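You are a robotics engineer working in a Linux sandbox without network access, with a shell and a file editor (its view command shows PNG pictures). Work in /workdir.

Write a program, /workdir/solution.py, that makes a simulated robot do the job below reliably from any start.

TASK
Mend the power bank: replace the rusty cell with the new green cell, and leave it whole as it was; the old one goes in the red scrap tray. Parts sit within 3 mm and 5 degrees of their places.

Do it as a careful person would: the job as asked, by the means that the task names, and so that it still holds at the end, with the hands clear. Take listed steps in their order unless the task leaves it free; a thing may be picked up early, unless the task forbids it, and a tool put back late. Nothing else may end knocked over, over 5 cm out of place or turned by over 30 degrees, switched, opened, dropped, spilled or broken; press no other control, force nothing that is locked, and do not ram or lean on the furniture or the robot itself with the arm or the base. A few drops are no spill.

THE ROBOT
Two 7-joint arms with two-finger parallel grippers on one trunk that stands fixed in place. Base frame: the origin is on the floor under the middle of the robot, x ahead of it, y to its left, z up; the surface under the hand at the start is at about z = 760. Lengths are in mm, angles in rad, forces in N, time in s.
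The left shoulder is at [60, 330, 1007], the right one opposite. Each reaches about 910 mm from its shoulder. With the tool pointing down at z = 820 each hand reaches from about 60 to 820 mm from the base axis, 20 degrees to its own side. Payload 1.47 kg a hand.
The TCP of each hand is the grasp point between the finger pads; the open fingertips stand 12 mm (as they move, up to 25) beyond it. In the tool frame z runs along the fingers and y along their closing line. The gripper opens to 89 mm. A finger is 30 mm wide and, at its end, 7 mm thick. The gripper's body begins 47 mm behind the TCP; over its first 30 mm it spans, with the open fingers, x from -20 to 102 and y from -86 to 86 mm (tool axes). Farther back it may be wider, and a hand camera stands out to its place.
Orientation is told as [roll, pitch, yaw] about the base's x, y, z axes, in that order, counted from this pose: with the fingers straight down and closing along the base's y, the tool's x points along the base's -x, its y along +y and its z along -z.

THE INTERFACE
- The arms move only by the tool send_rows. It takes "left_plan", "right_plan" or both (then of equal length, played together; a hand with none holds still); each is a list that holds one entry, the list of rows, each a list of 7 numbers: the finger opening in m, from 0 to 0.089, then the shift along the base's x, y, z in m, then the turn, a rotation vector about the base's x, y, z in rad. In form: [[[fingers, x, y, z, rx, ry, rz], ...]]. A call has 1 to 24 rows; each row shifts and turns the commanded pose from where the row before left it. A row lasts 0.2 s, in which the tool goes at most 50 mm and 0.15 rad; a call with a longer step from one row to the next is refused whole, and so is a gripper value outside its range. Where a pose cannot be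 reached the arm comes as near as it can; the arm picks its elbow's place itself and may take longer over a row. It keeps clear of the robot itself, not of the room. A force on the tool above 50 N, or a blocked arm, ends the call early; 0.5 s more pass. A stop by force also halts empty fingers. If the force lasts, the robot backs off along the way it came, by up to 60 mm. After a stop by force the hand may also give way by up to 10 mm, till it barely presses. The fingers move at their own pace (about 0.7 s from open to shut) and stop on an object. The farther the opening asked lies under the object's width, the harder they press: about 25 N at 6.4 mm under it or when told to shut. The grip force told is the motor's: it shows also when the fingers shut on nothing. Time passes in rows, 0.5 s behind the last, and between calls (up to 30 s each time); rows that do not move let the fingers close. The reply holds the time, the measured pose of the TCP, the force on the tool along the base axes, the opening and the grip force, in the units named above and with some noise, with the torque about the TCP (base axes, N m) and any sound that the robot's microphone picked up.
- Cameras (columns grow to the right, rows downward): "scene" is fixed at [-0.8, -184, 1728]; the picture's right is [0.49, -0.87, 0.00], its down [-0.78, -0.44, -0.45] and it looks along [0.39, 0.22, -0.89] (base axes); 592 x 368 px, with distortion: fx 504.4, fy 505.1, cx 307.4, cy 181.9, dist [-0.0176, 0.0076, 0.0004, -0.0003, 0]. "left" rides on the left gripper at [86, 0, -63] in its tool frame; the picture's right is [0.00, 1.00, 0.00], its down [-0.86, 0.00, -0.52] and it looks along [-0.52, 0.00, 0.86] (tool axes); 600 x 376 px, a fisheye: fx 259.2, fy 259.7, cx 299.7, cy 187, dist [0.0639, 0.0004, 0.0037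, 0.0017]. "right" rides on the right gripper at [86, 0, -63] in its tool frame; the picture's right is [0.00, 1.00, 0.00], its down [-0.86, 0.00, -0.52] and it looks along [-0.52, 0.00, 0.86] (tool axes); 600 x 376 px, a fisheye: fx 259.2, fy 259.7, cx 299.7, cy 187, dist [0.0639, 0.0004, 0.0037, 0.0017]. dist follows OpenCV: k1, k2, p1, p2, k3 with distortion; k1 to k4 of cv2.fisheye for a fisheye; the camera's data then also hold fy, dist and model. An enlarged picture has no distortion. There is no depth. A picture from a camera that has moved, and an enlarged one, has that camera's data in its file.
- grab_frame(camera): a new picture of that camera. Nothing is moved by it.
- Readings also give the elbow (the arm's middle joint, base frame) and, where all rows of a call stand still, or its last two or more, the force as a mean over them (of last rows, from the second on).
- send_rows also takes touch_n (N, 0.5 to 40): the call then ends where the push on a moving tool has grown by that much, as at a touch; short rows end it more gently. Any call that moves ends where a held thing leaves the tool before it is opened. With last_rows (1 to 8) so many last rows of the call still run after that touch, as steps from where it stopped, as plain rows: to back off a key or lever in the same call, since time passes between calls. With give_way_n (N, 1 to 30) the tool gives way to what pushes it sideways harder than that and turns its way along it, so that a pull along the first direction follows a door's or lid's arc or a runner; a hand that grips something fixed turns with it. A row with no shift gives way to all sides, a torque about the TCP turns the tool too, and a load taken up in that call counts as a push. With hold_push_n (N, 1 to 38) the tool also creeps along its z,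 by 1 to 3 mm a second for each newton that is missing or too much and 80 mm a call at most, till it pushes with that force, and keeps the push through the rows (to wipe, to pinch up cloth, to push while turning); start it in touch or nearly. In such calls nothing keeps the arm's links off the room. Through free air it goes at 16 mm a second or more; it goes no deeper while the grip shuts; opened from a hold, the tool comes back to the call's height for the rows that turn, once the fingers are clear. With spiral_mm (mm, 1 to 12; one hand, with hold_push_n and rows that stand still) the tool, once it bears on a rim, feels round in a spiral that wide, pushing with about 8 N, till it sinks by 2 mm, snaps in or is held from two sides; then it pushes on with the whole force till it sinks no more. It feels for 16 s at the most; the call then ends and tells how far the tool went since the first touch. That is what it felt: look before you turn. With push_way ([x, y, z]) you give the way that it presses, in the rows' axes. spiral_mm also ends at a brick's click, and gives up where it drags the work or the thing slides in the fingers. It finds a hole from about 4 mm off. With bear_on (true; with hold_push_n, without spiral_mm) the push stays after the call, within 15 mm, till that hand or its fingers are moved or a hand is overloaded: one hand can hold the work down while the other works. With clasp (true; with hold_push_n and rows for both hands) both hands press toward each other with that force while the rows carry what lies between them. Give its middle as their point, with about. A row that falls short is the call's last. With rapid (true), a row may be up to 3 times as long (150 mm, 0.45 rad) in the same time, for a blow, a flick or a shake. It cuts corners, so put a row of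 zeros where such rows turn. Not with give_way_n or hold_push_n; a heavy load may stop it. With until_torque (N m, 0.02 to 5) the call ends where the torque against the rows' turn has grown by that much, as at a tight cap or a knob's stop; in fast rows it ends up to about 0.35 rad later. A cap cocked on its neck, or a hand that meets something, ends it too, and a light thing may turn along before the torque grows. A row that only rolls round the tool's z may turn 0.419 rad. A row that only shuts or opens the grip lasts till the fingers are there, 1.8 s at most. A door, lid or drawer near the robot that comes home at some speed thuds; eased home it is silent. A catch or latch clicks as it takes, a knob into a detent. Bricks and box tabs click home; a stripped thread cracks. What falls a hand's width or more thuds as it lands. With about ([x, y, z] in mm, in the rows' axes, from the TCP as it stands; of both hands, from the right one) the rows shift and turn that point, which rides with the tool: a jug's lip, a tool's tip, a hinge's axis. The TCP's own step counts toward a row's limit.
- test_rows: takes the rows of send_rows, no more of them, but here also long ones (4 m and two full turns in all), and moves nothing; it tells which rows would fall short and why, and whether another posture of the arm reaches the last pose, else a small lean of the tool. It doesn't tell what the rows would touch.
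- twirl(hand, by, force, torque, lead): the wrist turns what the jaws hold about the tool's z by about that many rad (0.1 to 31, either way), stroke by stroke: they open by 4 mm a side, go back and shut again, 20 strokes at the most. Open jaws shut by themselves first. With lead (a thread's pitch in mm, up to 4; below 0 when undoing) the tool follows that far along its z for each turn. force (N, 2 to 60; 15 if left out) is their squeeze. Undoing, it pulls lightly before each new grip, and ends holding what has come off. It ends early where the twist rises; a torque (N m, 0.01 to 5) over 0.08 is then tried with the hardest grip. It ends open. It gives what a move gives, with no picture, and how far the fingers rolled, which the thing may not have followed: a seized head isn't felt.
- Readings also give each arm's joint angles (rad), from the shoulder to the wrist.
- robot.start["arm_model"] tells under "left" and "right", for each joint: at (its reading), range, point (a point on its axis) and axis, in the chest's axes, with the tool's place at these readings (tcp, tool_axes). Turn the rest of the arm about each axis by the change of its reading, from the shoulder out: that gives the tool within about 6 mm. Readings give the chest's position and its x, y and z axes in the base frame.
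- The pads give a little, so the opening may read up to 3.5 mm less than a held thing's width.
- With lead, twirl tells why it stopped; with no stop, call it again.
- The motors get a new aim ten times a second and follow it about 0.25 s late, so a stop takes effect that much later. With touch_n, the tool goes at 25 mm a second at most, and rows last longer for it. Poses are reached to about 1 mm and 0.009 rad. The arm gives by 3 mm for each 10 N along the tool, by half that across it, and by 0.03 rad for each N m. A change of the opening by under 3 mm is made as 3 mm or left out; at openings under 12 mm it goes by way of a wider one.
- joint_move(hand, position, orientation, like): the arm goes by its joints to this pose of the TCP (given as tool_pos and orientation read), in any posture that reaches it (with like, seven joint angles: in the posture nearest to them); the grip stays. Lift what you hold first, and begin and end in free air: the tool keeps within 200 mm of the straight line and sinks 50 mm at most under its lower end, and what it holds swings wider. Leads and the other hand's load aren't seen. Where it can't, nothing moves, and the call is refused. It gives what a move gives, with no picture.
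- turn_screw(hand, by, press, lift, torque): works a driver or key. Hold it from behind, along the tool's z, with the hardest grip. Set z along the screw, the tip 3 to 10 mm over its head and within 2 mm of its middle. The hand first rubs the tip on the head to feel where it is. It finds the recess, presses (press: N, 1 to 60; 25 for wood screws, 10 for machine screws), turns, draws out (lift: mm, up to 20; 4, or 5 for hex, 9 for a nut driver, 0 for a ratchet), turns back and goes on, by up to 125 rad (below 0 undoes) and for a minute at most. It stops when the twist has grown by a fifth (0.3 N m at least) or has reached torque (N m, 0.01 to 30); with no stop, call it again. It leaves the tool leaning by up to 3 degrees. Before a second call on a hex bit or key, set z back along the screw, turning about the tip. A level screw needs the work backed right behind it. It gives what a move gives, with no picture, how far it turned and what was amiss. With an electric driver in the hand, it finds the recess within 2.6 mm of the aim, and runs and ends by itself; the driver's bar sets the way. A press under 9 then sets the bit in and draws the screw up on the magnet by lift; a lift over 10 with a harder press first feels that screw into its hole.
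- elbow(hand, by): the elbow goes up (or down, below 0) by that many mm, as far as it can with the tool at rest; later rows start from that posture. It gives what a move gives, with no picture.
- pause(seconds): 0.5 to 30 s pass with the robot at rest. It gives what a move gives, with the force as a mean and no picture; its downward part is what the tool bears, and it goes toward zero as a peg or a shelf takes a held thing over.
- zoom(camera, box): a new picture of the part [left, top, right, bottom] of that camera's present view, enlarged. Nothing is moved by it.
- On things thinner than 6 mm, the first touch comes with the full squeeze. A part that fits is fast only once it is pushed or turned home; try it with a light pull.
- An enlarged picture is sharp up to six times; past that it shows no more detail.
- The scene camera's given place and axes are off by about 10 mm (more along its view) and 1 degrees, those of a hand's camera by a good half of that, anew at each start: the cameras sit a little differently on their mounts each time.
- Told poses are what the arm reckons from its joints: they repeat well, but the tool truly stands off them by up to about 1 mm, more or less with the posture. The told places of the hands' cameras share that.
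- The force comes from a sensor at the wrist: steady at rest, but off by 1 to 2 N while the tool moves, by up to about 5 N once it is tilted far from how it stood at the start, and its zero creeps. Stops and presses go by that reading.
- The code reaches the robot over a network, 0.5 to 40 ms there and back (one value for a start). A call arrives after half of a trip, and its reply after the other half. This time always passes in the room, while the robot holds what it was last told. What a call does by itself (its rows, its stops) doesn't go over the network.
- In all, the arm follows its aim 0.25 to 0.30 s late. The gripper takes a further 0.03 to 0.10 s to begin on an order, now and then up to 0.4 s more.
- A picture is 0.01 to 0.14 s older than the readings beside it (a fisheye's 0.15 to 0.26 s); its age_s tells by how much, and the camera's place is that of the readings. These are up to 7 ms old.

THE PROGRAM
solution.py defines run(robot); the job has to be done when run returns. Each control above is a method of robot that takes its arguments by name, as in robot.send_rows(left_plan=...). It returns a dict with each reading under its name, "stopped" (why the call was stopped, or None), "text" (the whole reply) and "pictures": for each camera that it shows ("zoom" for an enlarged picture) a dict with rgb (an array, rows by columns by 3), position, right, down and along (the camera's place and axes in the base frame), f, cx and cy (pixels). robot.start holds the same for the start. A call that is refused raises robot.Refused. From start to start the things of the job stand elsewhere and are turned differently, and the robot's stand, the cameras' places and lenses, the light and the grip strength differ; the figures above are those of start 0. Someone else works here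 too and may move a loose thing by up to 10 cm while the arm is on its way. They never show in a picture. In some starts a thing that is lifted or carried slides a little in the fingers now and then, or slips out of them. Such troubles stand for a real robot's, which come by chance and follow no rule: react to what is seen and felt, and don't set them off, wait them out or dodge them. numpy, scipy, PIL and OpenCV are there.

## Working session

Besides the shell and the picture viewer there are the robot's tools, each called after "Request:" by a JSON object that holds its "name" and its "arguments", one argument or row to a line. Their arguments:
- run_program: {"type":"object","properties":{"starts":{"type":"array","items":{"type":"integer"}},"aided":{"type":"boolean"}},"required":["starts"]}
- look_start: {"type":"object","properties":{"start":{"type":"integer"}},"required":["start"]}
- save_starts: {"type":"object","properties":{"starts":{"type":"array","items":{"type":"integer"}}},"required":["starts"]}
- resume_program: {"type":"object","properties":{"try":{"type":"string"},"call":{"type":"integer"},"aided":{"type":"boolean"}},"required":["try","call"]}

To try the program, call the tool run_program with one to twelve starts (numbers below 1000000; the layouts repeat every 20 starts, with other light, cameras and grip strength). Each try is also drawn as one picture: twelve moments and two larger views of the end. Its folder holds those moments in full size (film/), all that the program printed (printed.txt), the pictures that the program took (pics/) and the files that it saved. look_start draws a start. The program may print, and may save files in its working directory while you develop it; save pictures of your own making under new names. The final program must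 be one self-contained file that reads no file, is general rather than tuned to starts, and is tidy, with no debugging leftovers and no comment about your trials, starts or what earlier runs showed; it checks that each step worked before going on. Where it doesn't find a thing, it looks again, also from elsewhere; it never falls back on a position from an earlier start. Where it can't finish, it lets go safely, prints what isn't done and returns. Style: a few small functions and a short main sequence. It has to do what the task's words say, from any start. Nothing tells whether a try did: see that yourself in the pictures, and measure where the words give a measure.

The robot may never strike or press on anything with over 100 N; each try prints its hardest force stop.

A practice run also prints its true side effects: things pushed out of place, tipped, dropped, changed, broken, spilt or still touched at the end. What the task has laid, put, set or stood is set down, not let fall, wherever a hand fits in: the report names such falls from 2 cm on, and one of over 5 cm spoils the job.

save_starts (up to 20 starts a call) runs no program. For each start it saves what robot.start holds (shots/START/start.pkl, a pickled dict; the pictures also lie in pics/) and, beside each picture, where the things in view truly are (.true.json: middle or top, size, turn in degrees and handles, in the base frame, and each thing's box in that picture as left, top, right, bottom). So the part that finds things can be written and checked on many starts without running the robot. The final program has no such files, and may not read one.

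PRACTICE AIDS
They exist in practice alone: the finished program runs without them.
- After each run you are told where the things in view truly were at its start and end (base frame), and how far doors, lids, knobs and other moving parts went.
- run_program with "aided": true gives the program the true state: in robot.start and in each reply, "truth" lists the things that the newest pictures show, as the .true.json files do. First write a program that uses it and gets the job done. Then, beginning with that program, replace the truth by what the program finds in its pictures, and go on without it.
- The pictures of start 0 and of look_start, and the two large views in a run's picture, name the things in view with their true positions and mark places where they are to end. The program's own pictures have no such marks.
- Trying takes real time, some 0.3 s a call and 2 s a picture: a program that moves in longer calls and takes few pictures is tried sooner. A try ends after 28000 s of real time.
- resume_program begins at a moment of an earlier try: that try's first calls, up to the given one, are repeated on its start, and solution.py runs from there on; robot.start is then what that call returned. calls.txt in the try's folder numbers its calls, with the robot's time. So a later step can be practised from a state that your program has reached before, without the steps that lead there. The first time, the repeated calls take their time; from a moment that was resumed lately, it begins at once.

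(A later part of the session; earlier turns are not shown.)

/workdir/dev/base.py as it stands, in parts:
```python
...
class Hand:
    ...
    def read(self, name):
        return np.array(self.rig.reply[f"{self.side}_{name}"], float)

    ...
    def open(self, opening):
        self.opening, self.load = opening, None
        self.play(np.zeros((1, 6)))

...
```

Request:
{"name": "run_program", "arguments": {
  "starts": [0,4,15,18],
  "aided": true
}}

```text
start 0: the program ran to its end; ended at 18 s after 8 calls; force stops 0; side effects: none; picture: runs/019_start0/film.png
truly, at the start (base frame, mm): power bank case middle [395.0, -224.0, 773.0], turned -19.0 degrees; green cell middle [511.0, -167.0, 769.0], turned 2.0 degrees; power bank lid middle [395.0, -224.0, 780.0], turned -19.0 degrees; red scrap tray top [311.0, 131.0, 764.0], turned -95.0 degrees; leaflet middle [486.0, 161.0, 893.0], turned -89.0 degrees; cell rest middle [334.0, -17.0, 766.0], turned -68.0 degrees; warming plate middle [685.0, 50.0, 794.0], turned 90.0 degrees; red scrap tray middle [311.0, 131.0, 772.0], turned -95.0 degrees; suction cup middle [650.0, -210.0, 781.0], turned 90.0 degrees; warming plate cord middle [672.0, 255.0, 767.0]; magnifying glass middle [845.0, -40.0, 769.0], turned 98.0 degrees
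truly, at the end (base frame, mm): power bank case middle [395.0, -224.0, 773.0], turned -19.0 degrees; green cell middle [511.0, -167.0, 769.0], turned 2.0 degrees; power bank lid middle [395.0, -224.0, 780.0], turned -19.0 degrees; red scrap tray top [311.0, 131.0, 764.0], turned -95.0 degrees; cell rest middle [334.0, -17.0, 766.0], turned -68.0 degrees; leaflet middle [486.0, 161.0, 893.0], turned -89.0 degrees; red scrap tray middle [311.0, 131.0, 772.0], turned -95.0 degrees
^^^^^^^^^
  File "solution.py", line 73, in read
    return np.array(self.rig.reply[f"{self.side}_{name}"], float)
                    ~~~~~~~~~~~~~~^^^^^^^^^^^^^^^^^^^^^^^
KeyError: 'right_tool_pos'

start 4: the program ran to its end; ended at 10 s after 7 calls; force stops 0; side effects: none; picture: runs/019_start4/film.png
truly, at the start (base frame, mm): power bank case middle [513.0, -93.0, 773.0], turned -108.0 degrees; green cell middle [694.0, -102.0, 769.0], turned -147.0 degrees; power bank lid middle [513.0, -93.0, 780.0], turned -108.0 degrees; red scrap tray top [477.0, 269.0, 764.0], turned -93.0 degrees; cell rest middle [448.0, 118.0, 766.0], turned -105.0 degrees; red scrap tray middle [477.0, 269.0, 772.0], turned -93.0 degrees; leaflet middle [644.0, 233.0, 893.0], turned -89.0 degrees; suction cup middle [800.0, -110.0, 781.0], turned 90.0 degrees
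truly, at the end (base frame, mm): power bank case middle [513.0, -93.0, 773.0], turned -108.0 degrees; green cell middle [694.0, -102.0, 769.0], turned -147.0 degrees; power bank lid middle [513.0, -93.0, 780.0], turned -108.0 degrees; red scrap tray top [477.0, 269.0, 764.0], turned -93.0 degrees; cell rest middle [448.0, 118.0, 766.0], turned -105.0 degrees; red scrap tray middle [477.0, 269.0, 772.0], turned -93.0 degrees
^^^^^^^^^
  File "solution.py", line 73, in read
    return np.array(self.rig.reply[f"{self.side}_{name}"], float)
                    ~~~~~~~~~~~~~~^^^^^^^^^^^^^^^^^^^^^^^
KeyError: 'right_tool_pos'

start 15: the program ran to its end; ended at 17 s after 8 calls; force stops 0; side effects: none; picture: runs/019_start15/film.png
truly, at the start (base frame, mm): power bank case middle [346.0, -157.0, 773.0], turned -65.0 degrees; green cell middle [499.0, -138.0, 769.0], turned 25.0 degrees; power bank lid middle [346.0, -157.0, 780.0], turned -65.0 degrees; red scrap tray top [326.0, 145.0, 764.0], turned -83.0 degrees; leaflet middle [504.0, 140.0, 893.0], turned -90.0 degrees; cell rest middle [361.0, -6.0, 766.0], turned -103.0 degrees; red scrap tray middle [326.0, 145.0, 772.0], turned -83.0 degrees; suction cup middle [650.0, -210.0, 781.0], turned 90.0 degrees; warming plate middle [685.0, 50.0, 794.0], turned 90.0 degrees
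truly, at the end (base frame, mm): power bank case middle [346.0, -157.0, 773.0], turned -65.0 degrees; green cell middle [499.0, -138.0, 769.0], turned 25.0 degrees; power bank lid middle [346.0, -157.0, 780.0], turned -65.0 degrees; red scrap tray top [326.0, 145.0, 764.0], turned -83.0 degrees; cell rest middle [361.0, -6.0, 766.0], turned -103.0 degrees; leaflet middle [504.0, 140.0, 893.0], turned -90.0 degrees; red scrap tray middle [326.0, 145.0, 772.0], turned -83.0 degrees
^^^^^^^^^
  File "solution.py", line 73, in read
    return np.array(self.rig.reply[f"{self.side}_{name}"], float)
                    ~~~~~~~~~~~~~~^^^^^^^^^^^^^^^^^^^^^^^
KeyError: 'right_tool_pos'

start 18: the program ran to its end; ended at 9 s after 7 calls; force stops 0; side effects: none; picture: runs/019_start18/film.png
truly, at the start (base frame, mm): power bank case middle [599.0, -92.0, 773.0], turned -89.0 degrees; green cell middle [497.0, 122.0, 769.0], turned 143.0 degrees; power bank lid middle [599.0, -92.0, 780.0], turned -89.0 degrees; red scrap tray top [487.0, 275.0, 764.0], turned -101.0 degrees; cell rest middle [481.0, 40.0, 766.0], turned -112.0 degrees; leaflet middle [654.0, 240.0, 893.0], turned -90.0 degrees; red scrap tray middle [487.0, 275.0, 772.0], turned -101.0 degrees; suction cup middle [800.0, -110.0, 781.0], turned 90.0 degrees
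truly, at the end (base frame, mm): power bank case middle [599.0, -92.0, 773.0], turned -89.0 degrees; green cell middle [497.0, 122.0, 769.0], turned 143.0 degrees; power bank lid middle [599.0, -92.0, 780.0], turned -89.0 degrees; red scrap tray top [487.0, 275.0, 764.0], turned -101.0 degrees; cell rest middle [481.0, 40.0, 766.0], turned -112.0 degrees; red scrap tray middle [487.0, 275.0, 772.0], turned -101.0 degrees
^^^^^^^^^
  File "solution.py", line 73, in read
    return np.array(self.rig.reply[f"{self.side}_{name}"], float)
                    ~~~~~~~~~~~~~~^^^^^^^^^^^^^^^^^^^^^^^
KeyError: 'right_tool_pos'
```

```bash
cd /workdir && cat dev/base.py && cat dev/mk.sh && cat dev/m1.py && cat dev/log.py
```

```text
"""Mends the power bank. The right hand looks and works; the left hand is a vice while the snap fits are pulled off.

Lengths are in mm. A pose is a 4 x 4 matrix. A part's frame lies in the middle of its underside; a hand's frame lies at
its TCP, with z up the fingers and x away from the camera. A hold is the hand's pose in the frame of a part.
"""
from collections import namedtuple

import cv2
import numpy as np
from scipy.ndimage import gaussian_filter1d
from scipy.optimize import least_squares
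from scipy.spatial import ConvexHull
from scipy.spatial.transform import Rotation

TABLE = 760.0
TURN = 2 * np.pi


class Setback(Exception):
    """Something went wrong that another attempt may put right."""


# Geometry

def frame(x=0.0, y=0.0, z=0.0, yaw=0.0, pitch=0.0, roll=0.0):
    f = np.eye(4)
    f[:3, :3] = Rotation.from_euler("xyz", [roll, pitch, yaw]).as_matrix()
    f[:3, 3] = x, y, z
    return f


def carry(f, points):
    return np.asarray(points, float) @ f[:3, :3].T + f[:3, 3]


def between(a, b):
    return np.linalg.inv(a) @ b


def heading(f):
    return np.arctan2(-f[0, 1], f[1, 1])


def wrap(angle):
    return (angle + np.pi) % TURN - np.pi


def near(a, b, distance, angle=np.inf):
    step = between(a, b)
    return np.linalg.norm(step[:3, 3]) < distance and Rotation.from_matrix(step[:3, :3]).magnitude() < angle


def slab(length, width, radius, *heights):
    arcs = [(np.sign(np.cos(a + 1e-6 * s)) * (length / 2 - radius) + radius * np.cos(a),
             np.sign(np.sin(a + 1e-6 * s)) * (width / 2 - radius) + radius * np.sin(a))
            for a in np.arange(24) * TURN / 24 for s in (-1, 1)]
    return np.array([(x, y, z) for x, y in arcs for z in heights])


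def rod(length, radius):
    return np.array([(s * (length / 2 - cut), r * np.cos(a), radius + r * np.sin(a)) for s in (-1, 1)
                     for cut, r in ((0, radius - 1), (1, radius)) for a in np.arange(32) * TURN / 32])


# The robot

class Hand:
    def __init__(self, rig, side):
        self.rig, self.side, self.sign = rig, side, 1 if side == "left" else -1
        self.opening, self.load = 88.0, None

    def read(self, name):
        return np.array(self.rig.reply[f"{self.side}_{name}"], float)

    @property
    def pose(self):
        return frame(*self.read("tool_pos"), *self.read("orientation")[::-1])

    def from_shoulder(self, pose):
        x, y = pose[:2, 3] - [60, 330 * self.sign]
        return np.hypot(x, y), np.arctan2(y, x)

    def twist(self, pose):
        """The wrist's turn at a pose; its stop lies at 0 and at a full turn."""
        return (heading(pose) - self.from_shoulder(pose)[1]) % TURN

    def turn_to(self, goal):
        """The turn to the goal's heading that keeps off the wrist's stop."""
        now = np.pi + self.sign * self.read("joint angles")[6]
        rough = self.twist(goal) - now + self.from_shoulder(goal)[1] - self.from_shoulder(self.pose)[1]
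        return rough + wrap(heading(goal) - heading(self.pose) - rough)

    def play(self, steps, **options):
        rows = [[self.opening / 1000, *map(float, step)] for step in steps]
        for first in range(0, len(rows), 24):
            stopped = self.rig.call("send_rows", **{f"{self.side}_plan": [rows[first:first + 24]]}, **options)["stopped"]
            if stopped:
                return stopped
        return None

    def move(self, goal, step=30.0, turn=None, **options):
        start = self.pose
        turn = wrap(heading(goal) - heading(start)) if turn is None else turn
        lean = [Rotation.from_matrix((frame(yaw=-heading(f)) @ f)[:3, :3]) for f in (start, goal)]
        tilt = (lean[1] * lean[0].inv()).as_rotvec()
        shift = goal[:3, 3] - start[:3, 3]
        n = int(max(np.linalg.norm(shift) / step, (abs(turn) + np.linalg.norm(tilt)) / 0.14)) + 1
        way = [Rotation.from_rotvec([0, 0, heading(start) + turn * t]) * Rotation.from_rotvec(tilt * t) * lean[0]
               for t in np.linspace(0, 1, n + 1)]
        return self.play([[*shift / n / 1000, *(b * a.inv()).as_rotvec()] for a, b in zip(way, way[1:])], **options)

    def swing(self, goal):
        stopped = self.move(goal, 20 if self.load else 35, self.turn_to(goal))
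        if stopped and not near(self.pose, goal, 8, 0.1):
            raise Setback(stopped)

    def rise(self, height, step=15.0):
        self.move(self.pose @ frame(z=height), step)

    def feel(self, goal, force=2.5, step=3.0):
        """Creeps down to the goal. Returns how far short of it the hand was stopped."""
        self.move(goal, step, touch_n=force)
        return between(goal, self.pose)[2, 3]

    def rest(self):
        self.play(np.zeros((2, 6)))

    def settle(self, goal):
        for _ in range(4):
            self.move(goal, 15)
            if near(self.pose, goal, 0.45, 0.008):
                return

    def open(self, opening):
        self.opening, self.load = opening, None
        self.play(np.zeros((1, 6)))

    def grip(self, part):
        self.open(0 if part.width > 20 else 12)
        if abs(self.read("opening") - part.width) > 3:
            self.open(part.width + 6)
            raise Setback(f"the {part.name} is not between the fingers")
        self.load = part


class Rig:
    """The robot with its newest readings and the sounds that it has picked up."""

    def __init__(self, robot):
        self.robot, self.reply, self.heard = robot, robot.start, ""
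        self.right, self.left = Hand(self, "right"), Hand(self, "left")

    def call(self, control, **arguments):
        self.reply = getattr(self.robot, control)(**arguments)
        self.heard += "".join(line for line in self.reply["text"].splitlines() if line.startswith("heard"))
        for hand in (self.right, self.left):
            if hand.load and hand.read("opening") < hand.load.width - 4.5:
                name, hand.load = hand.load.name, None
                raise Setback(f"the {name} slipped out of the fingers")
        return self.reply
#!/bin/bash
cat "$@" > /workdir/solution.py


def run(robot):
    job = Job(robot)
    for step in (job.survey, job.dismantle, job.scrap_old_cell, job.fit_new_cell, job.fit_clips, job.fit_lid, job.put_back):
        for attempt in range(4):
            try:
                if attempt:
                    job.recover()
                step()
                break
            except Setback as setback:
                print(f"{step.__name__}: {setback}")
        else:
            return
    print("done")


import pickle, traceback
np.set_printoptions(precision=1, suppress=True, linewidth=200)
SHOTS = []
def brief(v):
    if isinstance(v, np.ndarray) and v.shape == (4, 4):
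        return f"({v[0,3]:.1f} {v[1,3]:.1f} {v[2,3]:.1f} y{np.degrees(heading(v)):.1f} p{np.degrees(np.arcsin(np.clip(-v[2,0],-1,1))):.1f})"
    if isinstance(v, Part): return v.name
    if isinstance(v, Shot): return ""
    if isinstance(v, (float, np.floating)): return f"{v:.1f}"
    if isinstance(v, (list, tuple)): return "[" + " ".join(brief(x) for x in v) + "]"
    return "" if callable(v) or isinstance(v, np.ndarray) else str(v)[:90]
LOG = open("log.txt", "w")
CALLS = [0]
def say(*a): print(f"#{CALLS[0]}", *a, file=LOG, flush=True)
def traced(cls, name, after=lambda s: ""):
    f = getattr(cls, name)
    def g(self, *a, **k):
        try:
            r = f(self, *a, **k)
        except Exception as e:
            say(name, brief(a), "RAISED", str(e)[:150]); raise
        say(name, brief(a), "->", brief(r), after(self))
        return r
    g.__name__ = name
    setattr(cls, name, g)
def state(h): return f"{h.side[0]}{brief(h.pose)} F{h.read('force')} op{h.read('opening')}/{h.read('grip_force')}"
class Spy:
    def __init__(s, robot): s.r = robot; s.start = robot.start; s.Refused = robot.Refused
    def __getattr__(s, n):
        def f(**k):
            r = getattr(s.r, n)(**k); CALLS[0] += 1
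            if r.get("truth") and r.get("pictures"):
                say("truth", "; ".join(f"{t['name'].replace('power bank ','').replace(' cell','').replace('cell ','')} {t['centre']} {t['yaw']:.0f}/{t.get('tilt')}".replace(".0", "").replace(",", "") for t in r["truth"]
                    if "centre" in t and any(w in t["name"] for w in ("bank", "green", "rusty", "clip"))))
            extra = [l for l in r["text"].split("\n") if l and not l.startswith(("left_", "right_", "chest", "time", "left joints allow", "right joints allow", "picture")) and "as much as was asked" not in l]
            if extra and n not in ("zoom", "grab_frame"): say("reply", r["time"], str(extra)[:200], r["right_tool_pos"])
            return r
        return f
for n in ("find", "held", "take", "put", "lower", "calibrate", "look_at_tray", "best_hold", "recover", "clamp", "draw_off", "snap_on",
          "dismantle", "scrap_old_cell", "fit_new_cell", "put_back"): traced(Job, n)
traced(Job, "survey", lambda s: brief([s.leaflet.foot, s.leaflet.edge, s.bench]))
traced(Job, "travel", lambda s: f"clear {s.clearance(s.right.pose):.0f} j7 {s.right.read('joint angles')[6]} elbow {s.right.read('elbow')[2]}")
for n in ("feel", "grip"): traced(Hand, n, state)
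_measure, _fit, SCORES = measure, fit, []
def fit(*a):
    r = _fit(*a); SCORES.append(r[0]); return r
def measure(shot, part, pose, free=FLAT):
    SCORES.clear(); r = _measure(shot, part, pose, free)
    say("measure", brief((part, pose)), len(free), "->", brief(r), " ".join(f"{s:.2f}" for s in SCORES)); return r
_contents = contents
def contents(shot, case, seat):
    rgb = plan_view(shot, case @ seat @ frame(z=17), np.arange(-24, 17, 2), [-4, -2, 0, 2, 4])[0]
    r = _contents(shot, case, seat); say("contents", brief(r), f"{np.median(green(rgb)):.2f} {np.median(red(rgb)):.2f}"); return r
_view = Job.view
def view(self, points=None):
    r = _view(self, points); SHOTS.append((CALLS[0], {k: v for k, v in r[0].items() if k != "rgb"}, r[1], self.right.pose)); return r
Job.view = view
_run = run
def run(robot):
    try:
        _run(Spy(robot))
    except Exception:
        say(traceback.format_exc()); print(traceback.format_exc()[-200:])
    pickle.dump(SHOTS, open("shots.pkl", "wb"))
```

```bash
cd /workdir && cat dev/vis.py
```

```text
# Pictures

Shot = namedtuple("Shot", "picture camera")


def pale(rgb):
    return (np.maximum(1.3 * rgb.min(-1) - 0.3 * rgb.max(-1), 0) / 200) ** 2


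def blue(rgb):
    return 2 * (rgb[..., 2] - rgb[..., :2].max(-1)) / (rgb.max(-1) + 40)


def green(rgb):
    return 2 * (rgb[..., 1] - rgb[..., ::2].max(-1)) / (rgb.max(-1) + 40)


def red(rgb):
    return 1.5 * (rgb[..., 0] - rgb[..., 1:].max(-1)) / (rgb.max(-1) + 40)


def green_or_red(rgb):
    return np.maximum(green(rgb), red(rgb))


def rusty(rgb):
    return np.minimum(red(rgb), 3 * (rgb[..., 1] - rgb[..., 2]) / (rgb.max(-1) + 40))


def pixels(picture, rays):
    """Pixel coordinates of directions given in the camera's axes."""
    x, y, z = np.moveaxis(rays, -1, 0)
    if picture.get("model") == "fisheye":
        radius = np.hypot(x, y) + 1e-9
        angle = np.arctan2(radius, z)
        scale = angle * np.polyval([*picture["dist"][::-1], 1], angle ** 2) / radius
    else:
        scale = 1 / np.maximum(z, 1e-6)
    return np.stack([picture["f"] * x * scale + picture["cx"],
                     picture.get("fy", picture["f"]) * y * scale + picture["cy"]], -1).astype(np.float32)


def plan_view(shot, plane, xs, ys):
    """The picture redrawn on a grid in a plane, and the grid."""
    grid = np.dstack(np.meshgrid(xs, ys, [0.0], indexing="ij"))
    at = pixels(shot.picture, carry(between(shot.camera, plane), grid))
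    return cv2.remap(shot.picture["rgb"].astype(np.float32), at, None, cv2.INTER_LINEAR), grid[..., :2].astype(np.float32)


def blobs(mask, grid):
    count, labels, stats, _ = cv2.connectedComponentsWithStats(mask.astype(np.uint8))
    return [grid[labels == k] for k in sorted(range(1, count), key=lambda k: -stats[k, 4]) if stats[k, 4] > 60]


def guesses(shot, part, plane, xs, ys):
    """Rough poses of the patches that have the colour and size of a part lying on the plane."""
    outline = part.outlines[0]
    size = np.ptp(outline, axis=0)
    rgb, grid = plan_view(shot, plane @ frame(z=outline[:, 2].mean()), xs, ys)
    strength = cv2.GaussianBlur(part.tint(rgb), (0, 0), 0.8)
    found = []
    for level in (0.25, 0.45, 0.7, 1.1, 0.12):
        for blob in blobs(strength > level, grid):
            (x, y), (a, b), angle = cv2.minAreaRect(blob)
            extra = np.array([max(a, b), min(a, b)]) - np.sort(size[:2])[::-1]
            guess = plane @ frame(x, y, 0, np.radians(angle + 90 * ((a > b) != (size[0] > size[1]))))
            if np.all((extra > [-18, -9]) & (extra < 12 + size[2])) and not any(near(guess, g, 2) for g in found):
                found.append(guess)
    return found


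def tangents(shot, points, colour, reach):
    """Planes through the camera that graze a convex thing, sought within reach of where its outline should be."""
    local = carry(np.linalg.inv(shot.camera), points)
    depth = local[:, 2].mean()
    flat = local[:, :2] / np.maximum(local[:, 2:], 1) * depth
    hull = flat[ConvexHull(flat, qhull_options="QJ").vertices]
    sides = np.roll(hull, -1, 0) - hull
    lengths = np.linalg.norm(sides, axis=1)
    walk = (np.arange(160) + 0.5) / 160 * lengths.sum()
    side = np.searchsorted(np.cumsum(lengths), walk)
    along = sides[side] / lengths[side, None]
    spots = hull[side] + along * (walk - np.cumsum(lengths)[side] + lengths[side])[:, None]
    out = along[:, ::-1] * [1, -1]
    offsets = np.linspace(-reach, reach, 121)
    blur = max(0.8 * depth / shot.picture["f"], 0.15)
    rgb, profile = shot.picture["rgb"].astype(np.float32), 0
    for slide in (-1.5 * blur, 0, 1.5 * blur):
        grid = (spots + slide * along)[:, None] + offsets[:, None] * out[:, None]
        at = pixels(shot.picture, np.dstack([grid, np.full(grid.shape[:2], depth)]))
        profile = profile + cv2.remap(rgb, at, None, cv2.INTER_LINEAR, borderMode=cv2.BORDER_REPLICATE) / 3
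    sigma = blur / (reach / 60)
    fall = -gaussian_filter1d(colour(profile), sigma, order=1, mode="nearest") * sigma
    best = fall.argmax(1)
    found = (fall.max(1) > 0.025) & (best > 0) & (best < 120)
    planes = np.c_[out, -((spots * out).sum(1) + offsets[best]) / depth][found]
    return planes / np.linalg.norm(planes, axis=1, keepdims=True)


def gaps(planes, camera, pose, outline):
    return (carry(between(camera, pose), outline) @ planes.T).max(0)


def fit(shot, outline, colour, pose, free, reaches):
    """The share of an outline that can be laid on edges in the picture, and the pose that does it."""
    def moved(values):
        change = np.zeros(6)
        change[list(free)] = values
        return pose @ frame(*change[:3], *change[3:] / 50)

    for reach in reaches:
        planes = tangents(shot, carry(pose, outline), colour, reach)
        if len(planes) < 30:
            return 0.0, pose
        best = least_squares(lambda v: np.r_[gaps(planes, shot.camera, moved(v), outline), 0.02 * v],
                             np.zeros(len(free)), loss="cauchy", f_scale=reach / 6)
        pose = moved(best.x)
    pixel = np.linalg.norm(pose[:3, 3] - shot.camera[:3, 3]) / shot.picture["f"]
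    return np.sum(np.abs(best.fun[:len(planes)]) < 0.4 + pixel) / 160, pose
```

```bash
cd /workdir && wc dev/job.py && sed -n 1,330p dev/job.py
```

```text
  488  2768 23532 dev/job.py


# The things

Part = namedtuple("Part", "name outlines colour tint least_score width tips red_end", defaults=[None])
BANK = Part("power bank", [slab(111.2, 57.2, 5.6, 31)], pale, pale, 0.7, 58, 13.5)
LID = Part("lid", [slab(111.2, 57.2, 5.6, 21)], pale, pale, 0.7, 58, 3.5)
CASE = Part("case", [slab(112, 58, 6, 0, 10)], blue, blue, 0.45, 58, 2, ([13, 21], [-14.5, 14.5]))
CLIP = Part("clip", [slab(12, 49, 2, 6), slab(12, 49, 2, 0, 6)], pale, pale, 0.7, 49, 0.8)
NEW_CELL = Part("new cell", [rod(64.5, 9.1)], green_or_red, green, 0.4, 18, 6.5, ([25, 27, 29], [-2, 2]))
OLD_CELL = Part("rusty cell", [rod(64.5, 9.1)], red, red, 0.4, 18, 7.3)
TRAY = Part("scrap tray", [slab(130, 85, 9, 2, 24)], red, red, 0.4, 85, 0)

FLIP = frame(yaw=np.pi)
LID_SEAT = frame(z=10)
CLIP_SEATS = frame(6, 0, 21.5), frame(-36, 0, 21.5)
CELL_SEATS = frame(-15, 14.5, 2.6), frame(-15, -14.5, 2.6)
FLAT, RAISED, PITCHED = (0, 1, 3), (0, 1, 2, 3), (0, 1, 2, 3, 4)

TABLETOP = frame(z=TABLE), np.arange(180, 900, 1.5), np.arange(-850, 500, 1.5)
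LOOKOUTS = [frame(330, -140, 1100), frame(400, -400, 1100, -0.9), frame(300, 20, 1100), frame(400, -200, 1100, 1.57)]
LEFT_REST = frame(280, 480, 1100, np.pi / 2)
VICE = frame(16, 0, -7.5, pitch=np.pi / 2)
HAND_SHAPE = [(x, side * y, z) for side in (-1, 1) for x, y, z in [
    (-112, 18, 58), (-112, 18, 95), (-60, 18, 100), (58, 18, 82), (15, 45, -25), (-15, 45, -25), (15, 72, 45),
    (-15, 72, 45), *[(x, y, z) for x, y in ((-40, 16), (-20, 40), (20, 40), (40, 16)) for z in (100, 160, 220, 280)]]]
CARRY = 40.0


def fingertips(opening):
    return np.interp(opening, [0, 18, 30, 45, 58, 70, 89], [24.5, 25.2, 24.9, 23.3, 21.4, 18.8, 12])


def grasp(part):
    return frame(z=part.tips + fingertips(part.width))


def corners(part, pose, margin=6):
    low, high = part.outlines[0].min(0) - margin, part.outlines[0].max(0) + margin
    return carry(pose, [(x, y, z) for x in (low[0], high[0]) for y in (low[1], high[1]) for z in (low[2], high[2])])


def level(pose):
    return frame(*pose[:2, 3], TABLE, heading(pose))


def aligned(pose, other):
    """The pose or its half turn, whichever is headed more like the other."""
    return pose if between(other, pose)[0, 0] > 0 else pose @ FLIP


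def over(case, pose):
    return bool(np.all(np.abs(between(case, pose)[:2, 3]) < [58, 31]))


def measure(shot, part, pose, free=FLAT):
    """The part's exact pose if the picture shows it within some millimetres of the given one, else None."""
    score, pose = max((fit(shot, outline, part.colour, pose, free, reaches) for outline in part.outlines
                       for reaches in ((3, 2, 1.5), (10, 5, 2.5, 1.5))), key=lambda result: result[0])
    if part.red_end:
        height = frame(z=max(part.outlines[0][:, 2].max(), 20) - 1)
        pose = max(pose, pose @ FLIP, key=lambda way: red(plan_view(shot, way @ height, *part.red_end)[0]).mean())
    return pose if score > part.least_score else None


def spot(shot, part, plane, xs, ys, free=FLAT):
    poses = [measure(shot, part, guess, free) for guess in guesses(shot, part, plane, xs, ys)]
    return [pose for pose in poses if pose is not None]


def lying_on(shot, case, part, seats):
    """Poses of the parts of one kind that sit in the case or lie on top of it."""
    span = np.arange(-100, 100, 1.0)
    poses = [measure(shot, part, case @ seat, RAISED) for seat in seats]
    poses += spot(shot, part, case @ frame(z=seats[0][2, 3]), span, span, RAISED)
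    return [aligned(pose, case) for pose in poses if pose is not None and over(case, pose)]


def contents(shot, case, seat):
    """The cell that lies in a seat, by its colour, or None."""
    rgb = plan_view(shot, case @ seat @ frame(z=17), np.arange(-24, 17, 2), [-4, -2, 0, 2, 4])[0]
    return NEW_CELL if np.median(green(rgb)) > 0.15 else OLD_CELL if np.median(red(rgb)) > 0.12 else None


class Leaflet:
    """The leaning leaflet and the space behind it, which the hands keep out of."""

    def __init__(self, shot, tray):
        rgb, grid = plan_view(shot, *TABLETOP)
        white = (pale(rgb) > 0.22) & (grid[..., 0] > tray[0, 3])
        sheets = blobs(white, grid)
        if not sheets:
            raise Setback("the leaflet is not in sight")
        self.foot = np.median([sheets[0][sheets[0][:, 1] == y, 0].min() for y in np.unique(sheets[0][:, 1])])
        margin = (white & (np.abs(grid[..., 0] - self.foot) < 25)).astype(np.uint8)
        self.edge = blobs(cv2.morphologyEx(margin, cv2.MORPH_CLOSE, np.ones((1, 5))), grid)[0][:, 1].min()

    def distance(self, points):
        x, y, z = np.transpose(points)
        return np.max([self.edge - y, 0.89 * (self.foot + 0.5 * (z - TABLE) - x), z - TABLE - 270], 0).min()


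# Looking and handling

class Worker(Rig):
    def __init__(self, robot):
        super().__init__(robot)
        self.lens = lens = robot.start["pictures"]["right"]
        axes = self.right.pose[:3, :3].T @ np.c_[lens["right"], lens["down"], lens["along"]]
        self.mount = frame(-86, 0, 63, *Rotation.from_matrix(axes).as_euler("xyz")[::-1])
        self.leaflet = None

    def view(self, points=None):
        """A picture from the right hand, enlarged round the points if there are any."""
        self.right.rest()
        camera = self.right.pose @ self.mount
        if points is None:
            return Shot(self.call("grab_frame", camera="right")["pictures"]["right"], camera)
        at = pixels(self.lens, carry(np.linalg.inv(camera), points))
        box = np.clip([*at.min(0) - 20, *at.max(0) + 20], [0, 0, 60, 60], [539, 315, 599, 375])
        return Shot(self.call("zoom", camera="right", box=[int(v) for v in box])["pictures"]["zoom"], camera)

    def find(self, part, hint=None, allowed=lambda pose: True):
        """Looks for a part on the table: from where the hand is, from higher up, then from the lookouts."""
        higher = frame(z=max(0, 980 - self.right.pose[2, 3])) @ self.right.pose
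        for lookout in (self.right.pose, higher, *LOOKOUTS):
            self.travel(lookout)
            shot = self.view()
            poses = [pose for pose in spot(shot, part, *TABLETOP) if allowed(pose) and not (
                self.leaflet and self.leaflet.distance(np.linspace(shot.camera[:3, 3], pose[:3, 3], 80)) < -15)]
            if poses and hint is None:
                return poses[0]
            if poses:
                pose = min(poses, key=lambda pose: np.linalg.norm(pose[:3, 3] - hint[:3, 3]))
                return pose if part.red_end else aligned(pose, hint)
        raise Setback(f"the {part.name} is nowhere to be seen")

    def calibrate(self, bank):
        """Finds how the camera sits on the hand from views of the closed bank, and returns the bank's pose."""
        views, pose, span = [], bank, np.arange(-110, 110, 1.0)
        for x, y, z, yaw in ((-90, -60, 230, 1.57), (70, -30, 230, 1.57), (0, -10, 130, 1.57), (-10, -30, 140, 3.14),
                             (0, -20, 130, 4.71)):
            goal = frame(bank[0, 3] + x, bank[1, 3] + y, TABLE + z, yaw)
            while self.clearance(goal) < 20:
                goal = frame(y=-10) @ goal
            self.travel(goal)
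            shot = self.view(corners(BANK, pose, 20))
            seen = [measure(shot, BANK, pose, RAISED), *spot(shot, BANK, pose, span, span, RAISED)]
            pose = next((pose for pose in seen if pose is not None), None)
            if pose is None:
                raise Setback("the power bank is not where it was")
            views.append((tangents(shot, carry(pose, BANK.outlines[0]), pale, 2), shot.camera))

        def unpack(v):
            return frame(*v[:3], *v[3:6] / 100), bank @ frame(v[6], v[7], 0, v[8] / 50)

        def misfit(v):
            shift, pose = unpack(v)
            return np.concatenate([gaps(planes, camera @ shift, pose, BANK.outlines[0]) for planes, camera in views])

        values = np.zeros(9)
        for scale in (5, 1, 0.3):
            values = least_squares(misfit, values, loss="cauchy", f_scale=scale).x
        if np.percentile(np.abs(misfit(values)), 85) > 1.5:
            raise Setback("the views of the power bank do not agree")
        self.mount = self.mount @ unpack(values)[0]
        return unpack(values)[1]

    def clearance(self, *hands):
        return min(self.leaflet.distance(carry(hand, HAND_SHAPE)) for hand in hands) if self.leaflet else np.inf

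    def travel(self, goal):
        """Rises, goes over to the goal, round the leaflet if need be, and sinks onto it."""
        start, load = self.right.pose, self.right.load
        if near(start, goal, 15, 0.1):
            stops = [goal]
        else:
            height = max(start[2, 3], goal[2, 3], TABLE + CARRY + (grasp(load)[2, 3] if load else 35))
            start, above = [frame(z=height - pose[2, 3]) @ pose for pose in (start, goal)]
            way = [frame(*start[:3, 3] * (1 - t) + above[:3, 3] * t, heading(start) + self.right.turn_to(goal) * t)
                   for t in np.linspace(0, 1, 30)]
            stops = [start, above, goal]
            if self.clearance(*way) < np.clip(self.clearance(way[0], way[-1]) - 1, 0, 20):
                corner = self.leaflet.foot - 100, self.leaflet.edge - 160, height
                stops[1:1] = frame(*corner, heading(start)), frame(*corner, heading(goal))
        for stop in stops:
            if not near(self.right.pose, stop, 2, 0.02):
                self.right.swing(stop)

    def best_hold(self, hold, *poses):
        """The hold or its half turn, whichever suits the wrist and the leaflet better with the part at these poses."""
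        def ease(candidate):
            hands = [pose @ candidate for pose in poses]
            strain = max(0, *[abs(self.right.twist(hand) - np.pi) - np.pi + 0.6 for hand in hands])
            clear = self.clearance(*hands, *[frame(z=40) @ hand for hand in hands])
            return min(clear, 25) - 100 * strain - abs(self.right.turn_to(hands[0]))
        return max(hold, hold @ FLIP, key=ease)

    def follow(self, part, pose, hover, allowed=lambda pose: True, free=FLAT):
        """Hovers over a part on the table, wherever it has got to. Returns its measured pose and the picture."""
        for _ in range(6):
            self.travel(hover(pose))
            shot = self.view(corners(part, pose))
            seen = measure(shot, part, pose, free)
            if seen is not None and near(hover(seen), self.right.pose, 8, 0.15):
                return seen, shot
            pose = self.find(part, pose, allowed) if seen is None else seen
        raise Setback(f"the {part.name} could not be made out")

    def seize(self, part, hand, margin=16):
        self.right.open(part.width + margin)
        self.right.move(hand @ frame(z=32))
        self.right.settle(hand @ frame(z=28))
        if self.right.feel(hand, 3) > 3:
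            raise Setback(f"something is in the way round the {part.name}")
        self.right.grip(part)

    def take(self, part, pose, hold=None, bound_for=(), allowed=lambda pose: True):
        """Grips a part that lies on the table. Returns where it lay and the hold."""
        def hand(pose):
            return pose @ self.best_hold(grasp(part) if hold is None else hold, pose, *bound_for)

        self.right.opening = part.width + 16
        pose = self.follow(part, pose, lambda pose: hand(pose) @ frame(z=42), allowed)[0]
        self.seize(part, hand(pose))
        return pose, between(pose, self.right.pose)

    def held(self, part, hold, free=RAISED):
        """The hold as the camera sees it."""
        pose = self.right.pose @ np.linalg.inv(hold)
        shot = self.view(corners(part, pose))
        seen = measure(shot, part, pose, free)
        if seen is None or not near(seen, pose, 15, 0.3):
            raise Setback(f"the {part.name} sits askew in the fingers")
        return between(seen, shot.camera @ np.linalg.inv(self.mount))

    def lower(self, part, pose, hold, floor=TABLE):
        """Lowers the load until it touches. Returns how far above the floor that was."""
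        bottom = carry(pose, part.outlines[0] * [1, 0, 0])[:, 2].min()
        self.travel(frame(z=floor + 12 - bottom) @ pose @ hold)
        return self.right.feel(frame(z=floor - 6 - bottom) @ pose @ hold, 2) - 6

    def release(self, margin=12):
        self.right.open(self.right.load.width + margin)
        self.right.rise(36)

    def put(self, part, places, hold):
        """Sets the load down at the first of the places that is free, and returns where it lies."""
        for place in places:
            if self.lower(part, place, hold) < 4.5:
                break
        pose = level(self.right.pose @ np.linalg.inv(hold))
        self.release()
        return pose


# The job

class Job(Worker):
    def __init__(self, robot):
        super().__init__(robot)
        self.home = self.case = self.cell = self.tray = self.bench = self.clamped = None
        self.closed, self.clips_parked, self.clips_fast = True, 0, []

    def parking(self, part):
        x, y = (-160, 0) if part is LID else (-120 - 60 * (self.clips_parked % 2), -95) if part is CLIP else (0, 0)
        if part in (NEW_CELL, OLD_CELL):
            x, y = -30, -95
        return [self.bench @ frame(x, y - step) for step in (0, 70, 140)]

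    def off_case(self, pose):
        return not over(self.case, pose)

    def survey(self):
        self.left.move(frame(320, self.left.pose[1, 3] + 60, 1100))
        self.left.swing(LEFT_REST)
        self.travel(frame(330, -200, 1100, -0.3))
        self.travel(LOOKOUTS[0])
        picture, hand = self.view().picture, self.right.pose
        self.tray = self.find(TRAY)
        self.leaflet = Leaflet(Shot(picture, hand @ self.mount), self.tray)
        self.case = self.calibrate(self.find(BANK))
        self.leaflet = Leaflet(Shot(picture, hand @ self.mount), self.tray)
        self.travel(LOOKOUTS[0])
        self.cell = self.find(NEW_CELL)
        x, y = self.leaflet.foot - 70, self.leaflet.edge - 240
        self.bench = frame(x, min(y, self.cell[1, 3] - 120) if self.cell[0, 3] < x + 150 else y, TABLE, np.pi / 2)

    def clamp(self):
        """Lifts the bank, or the open case, so that the left hand can grip it below the seam."""
        tilted = frame(z=42) @ self.bench @ frame(pitch=-0.45)
        if self.closed:
            pose, hold = self.take(BANK, self.case)
            self.home = self.case = pose if self.home is None else self.home
            self.case = pose
            self.travel(tilted @ grasp(BANK))
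            hold = self.held(BANK, grasp(BANK), PITCHED)
        else:
            self.case, hold = self.take(CASE, self.case, frame(-30) @ grasp(CASE))
            hold = frame(-30) @ grasp(CASE)
        self.travel(tilted @ hold)
        self.case = self.right.pose @ np.linalg.inv(hold)
        self.left.opening = 76
        self.left.swing(frame(y=280, z=220) @ self.bench)
        self.left.move(self.case @ VICE @ frame(z=100))
        self.left.move(self.case @ VICE @ frame(z=70))
        if self.left.feel(self.case @ VICE, 4, 5) > 6:
            raise Setback("the left hand could not get round the case")
        self.left.grip(CASE)
        self.clamped = between(self.left.pose, self.case)

    def withdraw_left(self):
        if not near(self.left.pose, LEFT_REST, 50):
            self.left.open(76)
            if self.left.pose[2, 3] < TABLE + 70:
                self.left.rise(100, 20)
            self.left.move(frame(y=280, z=220) @ self.bench)
            self.left.swing(LEFT_REST)

    def draw_off(self, part, hold):
        start, self.heard = self.right.pose, ""
        self.right.rise(20, 1)
        if "pop" not in self.heard and self.right.read("force")[2] < -3:
            self.right.move(start, 3)
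            self.release()
            raise Setback(f"the {part.name} does not come off")
        self.closed = False
        self.right.rise(12 if part is LID else 0)
        self.put(part, self.parking(part), hold)
        self.clips_parked += part is CLIP
```

```bash
cd /workdir && sed -n '331,$p' dev/job.py
```

```text
    def dismantle(self):
        if not self.left.load:
            self.clamp()
            if self.closed:
                self.right.load = LID
                self.draw_off(LID, grasp(LID))
            else:
                self.release()
        for _ in range(4):
            case = self.left.pose @ self.clamped
            self.travel(case @ frame(-10, 0, 85))
            shot = self.view(corners(BANK, case @ frame(z=-5), 12))
            left_on = [(LID, pose) for pose in lying_on(shot, case, LID, [LID_SEAT])]
            left_on += [(CLIP, pose) for pose in lying_on(shot, case, CLIP, [frame(x, 0, 21.5) for x in (-36, 36, -6, 6)])]
            if not left_on:
                return self.unclamp(shot, case)
            part, pose = left_on[0]
            hold = grasp(part) @ frame(z=-2 * (part is CLIP))
            self.seize(part, pose @ hold, 12)
            self.draw_off(part, hold)
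        raise Setback("the case is not clear yet")

    def unclamp(self, shot, case):
        seen = measure(shot, CASE, case, PITCHED)
        hold = frame(-30) @ grasp(CASE)
        self.seize(CASE, (case if seen is None else aligned(seen, case)) @ hold)
        self.left.open(76)
        self.left.rise(100, 20)
        self.case = self.put(CASE, self.parking(CASE), hold)
        self.withdraw_left()

    def inspect(self, hold=None, aside=0):
        """Measures the open case from above, with the hand headed as the hold says, and returns the picture."""
        def hover(case):
            way = self.best_hold(frame(z=35), case) if hold is None else hold
            height = CARRY + grasp(self.right.load)[2, 3] if self.right.load else 75
            return case @ frame(0, 0, height, np.pi * (way[0, 0] < 0)) @ frame(25, aside)

        self.case, shot = self.follow(CASE, self.case, hover, free=RAISED)
        return shot

    def reach_in(self, goal, height, slack):
        """Sinks to the goal between the posts, feeling along the case for the gap if something is in the way."""
        for shift in (0, 1, -1, 2, -2):
            self.right.settle(goal @ frame(shift, 0, height))
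            if self.right.feel(goal @ frame(shift)) < slack:
                return
            self.right.move(goal @ frame(shift, 0, height))
        raise Setback("the fingers do not go in between the posts")

    def over_tray(self, tray):
        """Where a cell is laid in the tray, leaning with the hand if the tray is far."""
        reach, bearing = self.right.from_shoulder(tray)
        lean = frame(*tray[:3, 3], bearing, -np.clip((reach - 640) / 300, 0, 0.4))
        return lean @ frame(yaw=heading(aligned(tray, frame(yaw=-np.pi / 2))) - bearing) @ frame(12)

    def look_at_tray(self):
        self.tray, shot = self.follow(TRAY, self.tray, lambda tray: frame(z=CARRY) @ self.over_tray(tray) @ grasp(OLD_CELL))
        floor = plan_view(shot, self.tray @ frame(z=14), np.arange(-58, 58), np.arange(-36, 36))[0]
        return np.sum(rusty(floor) > 0.25) > 200

    def scrap_old_cell(self):
        self.right.opening = 22
        shot = self.inspect()
        seats = [self.case @ seat for seat in CELL_SEATS if contents(shot, self.case, seat) is OLD_CELL]
        if seats:
            hand = aligned(seats[0], frame(yaw=-np.pi / 2)) @ grasp(OLD_CELL)
            self.inspect(between(self.case, hand))
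            seat = min((self.case @ seat for seat in CELL_SEATS), key=lambda seat: np.linalg.norm(seat - seats[0]))
            self.travel(aligned(seat, hand) @ grasp(OLD_CELL) @ frame(z=30))
            self.reach_in(aligned(seat, hand) @ grasp(OLD_CELL), 19, 2.3)
            self.right.grip(OLD_CELL)
            self.right.rise(24, 6)
        elif self.look_at_tray():
            return
        else:
            self.take(OLD_CELL, self.find(OLD_CELL, self.case, self.off_case), allowed=self.off_case)
        self.look_at_tray()
        self.lower(OLD_CELL, self.over_tray(self.tray), grasp(OLD_CELL), TABLE + 4)
        self.release(8)
        if not self.look_at_tray():
            raise Setback("the rusty cell is not in the tray")

    def fit_new_cell(self):
        for _ in range(3):
            shot = self.inspect()
            empty = [seat for seat in CELL_SEATS if contents(shot, self.case, seat) is not NEW_CELL]
            if not empty:
                return
            self.cell, hold = self.take(NEW_CELL, self.cell, None, [self.case @ empty[0]], self.off_case)
            self.inspect(hold)
            hold = self.held(NEW_CELL, hold)
            if abs(hold[0, 3]) > 2.5 or not -3 < hold[2, 3] - grasp(NEW_CELL)[2, 3] < 2.5:
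                raise Setback("the new cell has slid in the fingers")
            goal = self.case @ empty[0] @ frame(hold[0, 3] * 0.6, 0, hold[2, 3], np.pi * (hold[0, 0] < 0))
            self.travel(goal @ frame(z=32))
            self.reach_in(goal, 22, 3.5)
            self.right.open(22)
            self.right.rise(30, 8)
        raise Setback("a seat is still empty")

    def snap_on(self, part, seat):
        """Takes a clip or the lid and presses it home in its seat."""
        hold = self.take(part, self.parking(part)[0], allowed=self.off_case)[1]
        self.right.rise(CARRY)
        hold = self.held(part, hold)
        seat = min(seat, seat @ FLIP, key=lambda way: abs(self.right.turn_to(self.case @ way @ hold)))
        self.inspect(seat @ hold, 70 * (part is LID))
        goal = self.case @ seat @ hold
        self.travel(goal @ frame(z=CARRY - seat[2, 3]))
        self.heard = ""
        for x, y in ((0, 0), (1.2, 0), (-1.2, 0), (0, 1.2), (0, -1.2)):
            self.right.settle(goal @ frame(x, y, 7))
            short = self.right.feel(goal @ frame(x, y, -7), 13, 1) - 7
            say("pressed", part.name, brief(between(goal, self.right.pose)), self.heard)
            if self.heard or short < 2:
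                break
            self.right.move(goal @ frame(x, y, 7))
        else:
            raise Setback(f"the {part.name} does not find its seat")
        self.release()
        if not self.heard:
            self.right.open(0)
            top = self.case @ seat @ frame(z=part.outlines[0][:, 2].max() + fingertips(0))
            self.right.move(aligned(top, goal) @ frame(z=5), 10)
            self.right.feel(aligned(top, goal) @ frame(z=-16), 40, 1)
            say("top press", part.name, brief(between(top, self.right.pose)), self.heard)
            self.right.rise(30)
        if not self.heard:
            raise Setback(f"the {part.name} did not snap home")

    def fit_clips(self):
        for k, seat in enumerate(CLIP_SEATS):
            if k not in self.clips_fast:
                self.clips_parked = k
                self.snap_on(CLIP, seat)
                self.clips_fast.append(k)

    def fit_lid(self):
        self.snap_on(LID, LID_SEAT)

    def put_back(self):
        self.case, hold = self.take(BANK, aligned(level(self.case), self.bench), None, [self.home])
        self.case = self.put(BANK, [self.home], hold)
        self.case = self.follow(BANK, self.case, lambda bank: bank @ hold @ frame(z=42))[0]
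        if not near(self.case, self.home, 20, 0.2):
            raise Setback("the power bank is not back in its place")

    def recover(self):
        """Sets down what the right hand still holds, and draws back the left hand unless it has the case."""
        load = self.right.load
        if not self.left.load and self.bench is not None:
            self.withdraw_left()
        if load:
            self.put(load, self.parking(load), grasp(load))
        else:
            self.right.rise(30)
```

```bash
cd /workdir && python3 - <<'E'
s=open('dev/base.py').read()
s=s.replace("""        self.reply = getattr(self.robot, control)(**arguments)
""","""        self.reply = {**self.reply, **getattr(self.robot, control)(**arguments)}
""")
open('dev/base.py','w').write(s)
E
dev/mk.sh dev/base.py dev/vis.py dev/job.py dev/m1.py dev/log.py; cat dev/ov.py; ls runs | tail -5
```

```text
import pickle,sys,re,os
exec(open('dev/base.py').read()); exec(open('dev/vis.py').read()); exec(open('dev/job.py').read())
def load(run):
    import glob
    files=sorted((f for f in glob.glob(f'{run}/pics/*.png') if not os.path.basename(f).startswith('000')),key=lambda f:int(os.path.basename(f).split('_')[0]))
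    shots=pickle.load(open(f'{run}/shots.pkl','rb'))
    if len(files)!=len(shots): print('picture count differs',len(files),len(shots))
    return {n:({**meta,'rgb':cv2.imread(f)[...,::-1].copy()},cam,hand) for f,(n,meta,cam,hand) in zip(files,shots)}
def draw(p,cam,pts,im=None,col=(255,255,0)):
    im=p['rgb'].copy() if im is None else im
    uv=pixels(p,carry(np.linalg.inv(cam),pts)); cv2.polylines(im,[cv2.convexHull((uv*16).astype(np.int32))],True,col,1,cv2.LINE_AA,4); return im
def grid(ims,n,size=450):
    ims=[cv2.resize(i,(size,int(size*i.shape[0]/i.shape[1])),interpolation=cv2.INTER_AREA) for i in ims]
    ims=[np.pad(i,((0,size-i.shape[0]),(0,0),(0,0))) for i in ims]
    ims+= [ims[0]*0]*(-len(ims)%n)
    cv2.imwrite('pics/m.png',np.vstack([np.hstack(ims[i:i+n]) for i in range(0,len(ims),n)])[...,::-1])
if __name__=='__main__':
    run=sys.argv[1]; S=load(run); ims=[]
    PARTS={p.name:p for p in (BANK,LID,CASE,CLIP,NEW_CELL,OLD_CELL,TRAY)}
    for n in map(int,sys.argv[2:]):
        p,cam,_=S[n]; im=p['rgb'].copy()
        for l in open(f'{run}/log.txt'):
            m=re.match(rf'#{n} +measure \[([a-z ]+) \(.*-> \(([-\d.]+) ([-\d.]+) ([-\d.]+) y([-\d.]+) p([-\d.]+)',l)
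            if m:
                v=list(map(float,m.groups()[1:])); draw(p,cam,carry(frame(*v[:3],*np.radians(v[3:])),PARTS[m[1]].outline),im)
        cv2.putText(im,str(n),(5,25),0,.8,(255,255,0),2); ims.append(im)
    grid(ims,min(len(ims),3) if len(ims)<7 else 4,500 if len(ims)<7 else 400)
018_start4
019_start0
019_start15
019_start18
019_start4
```

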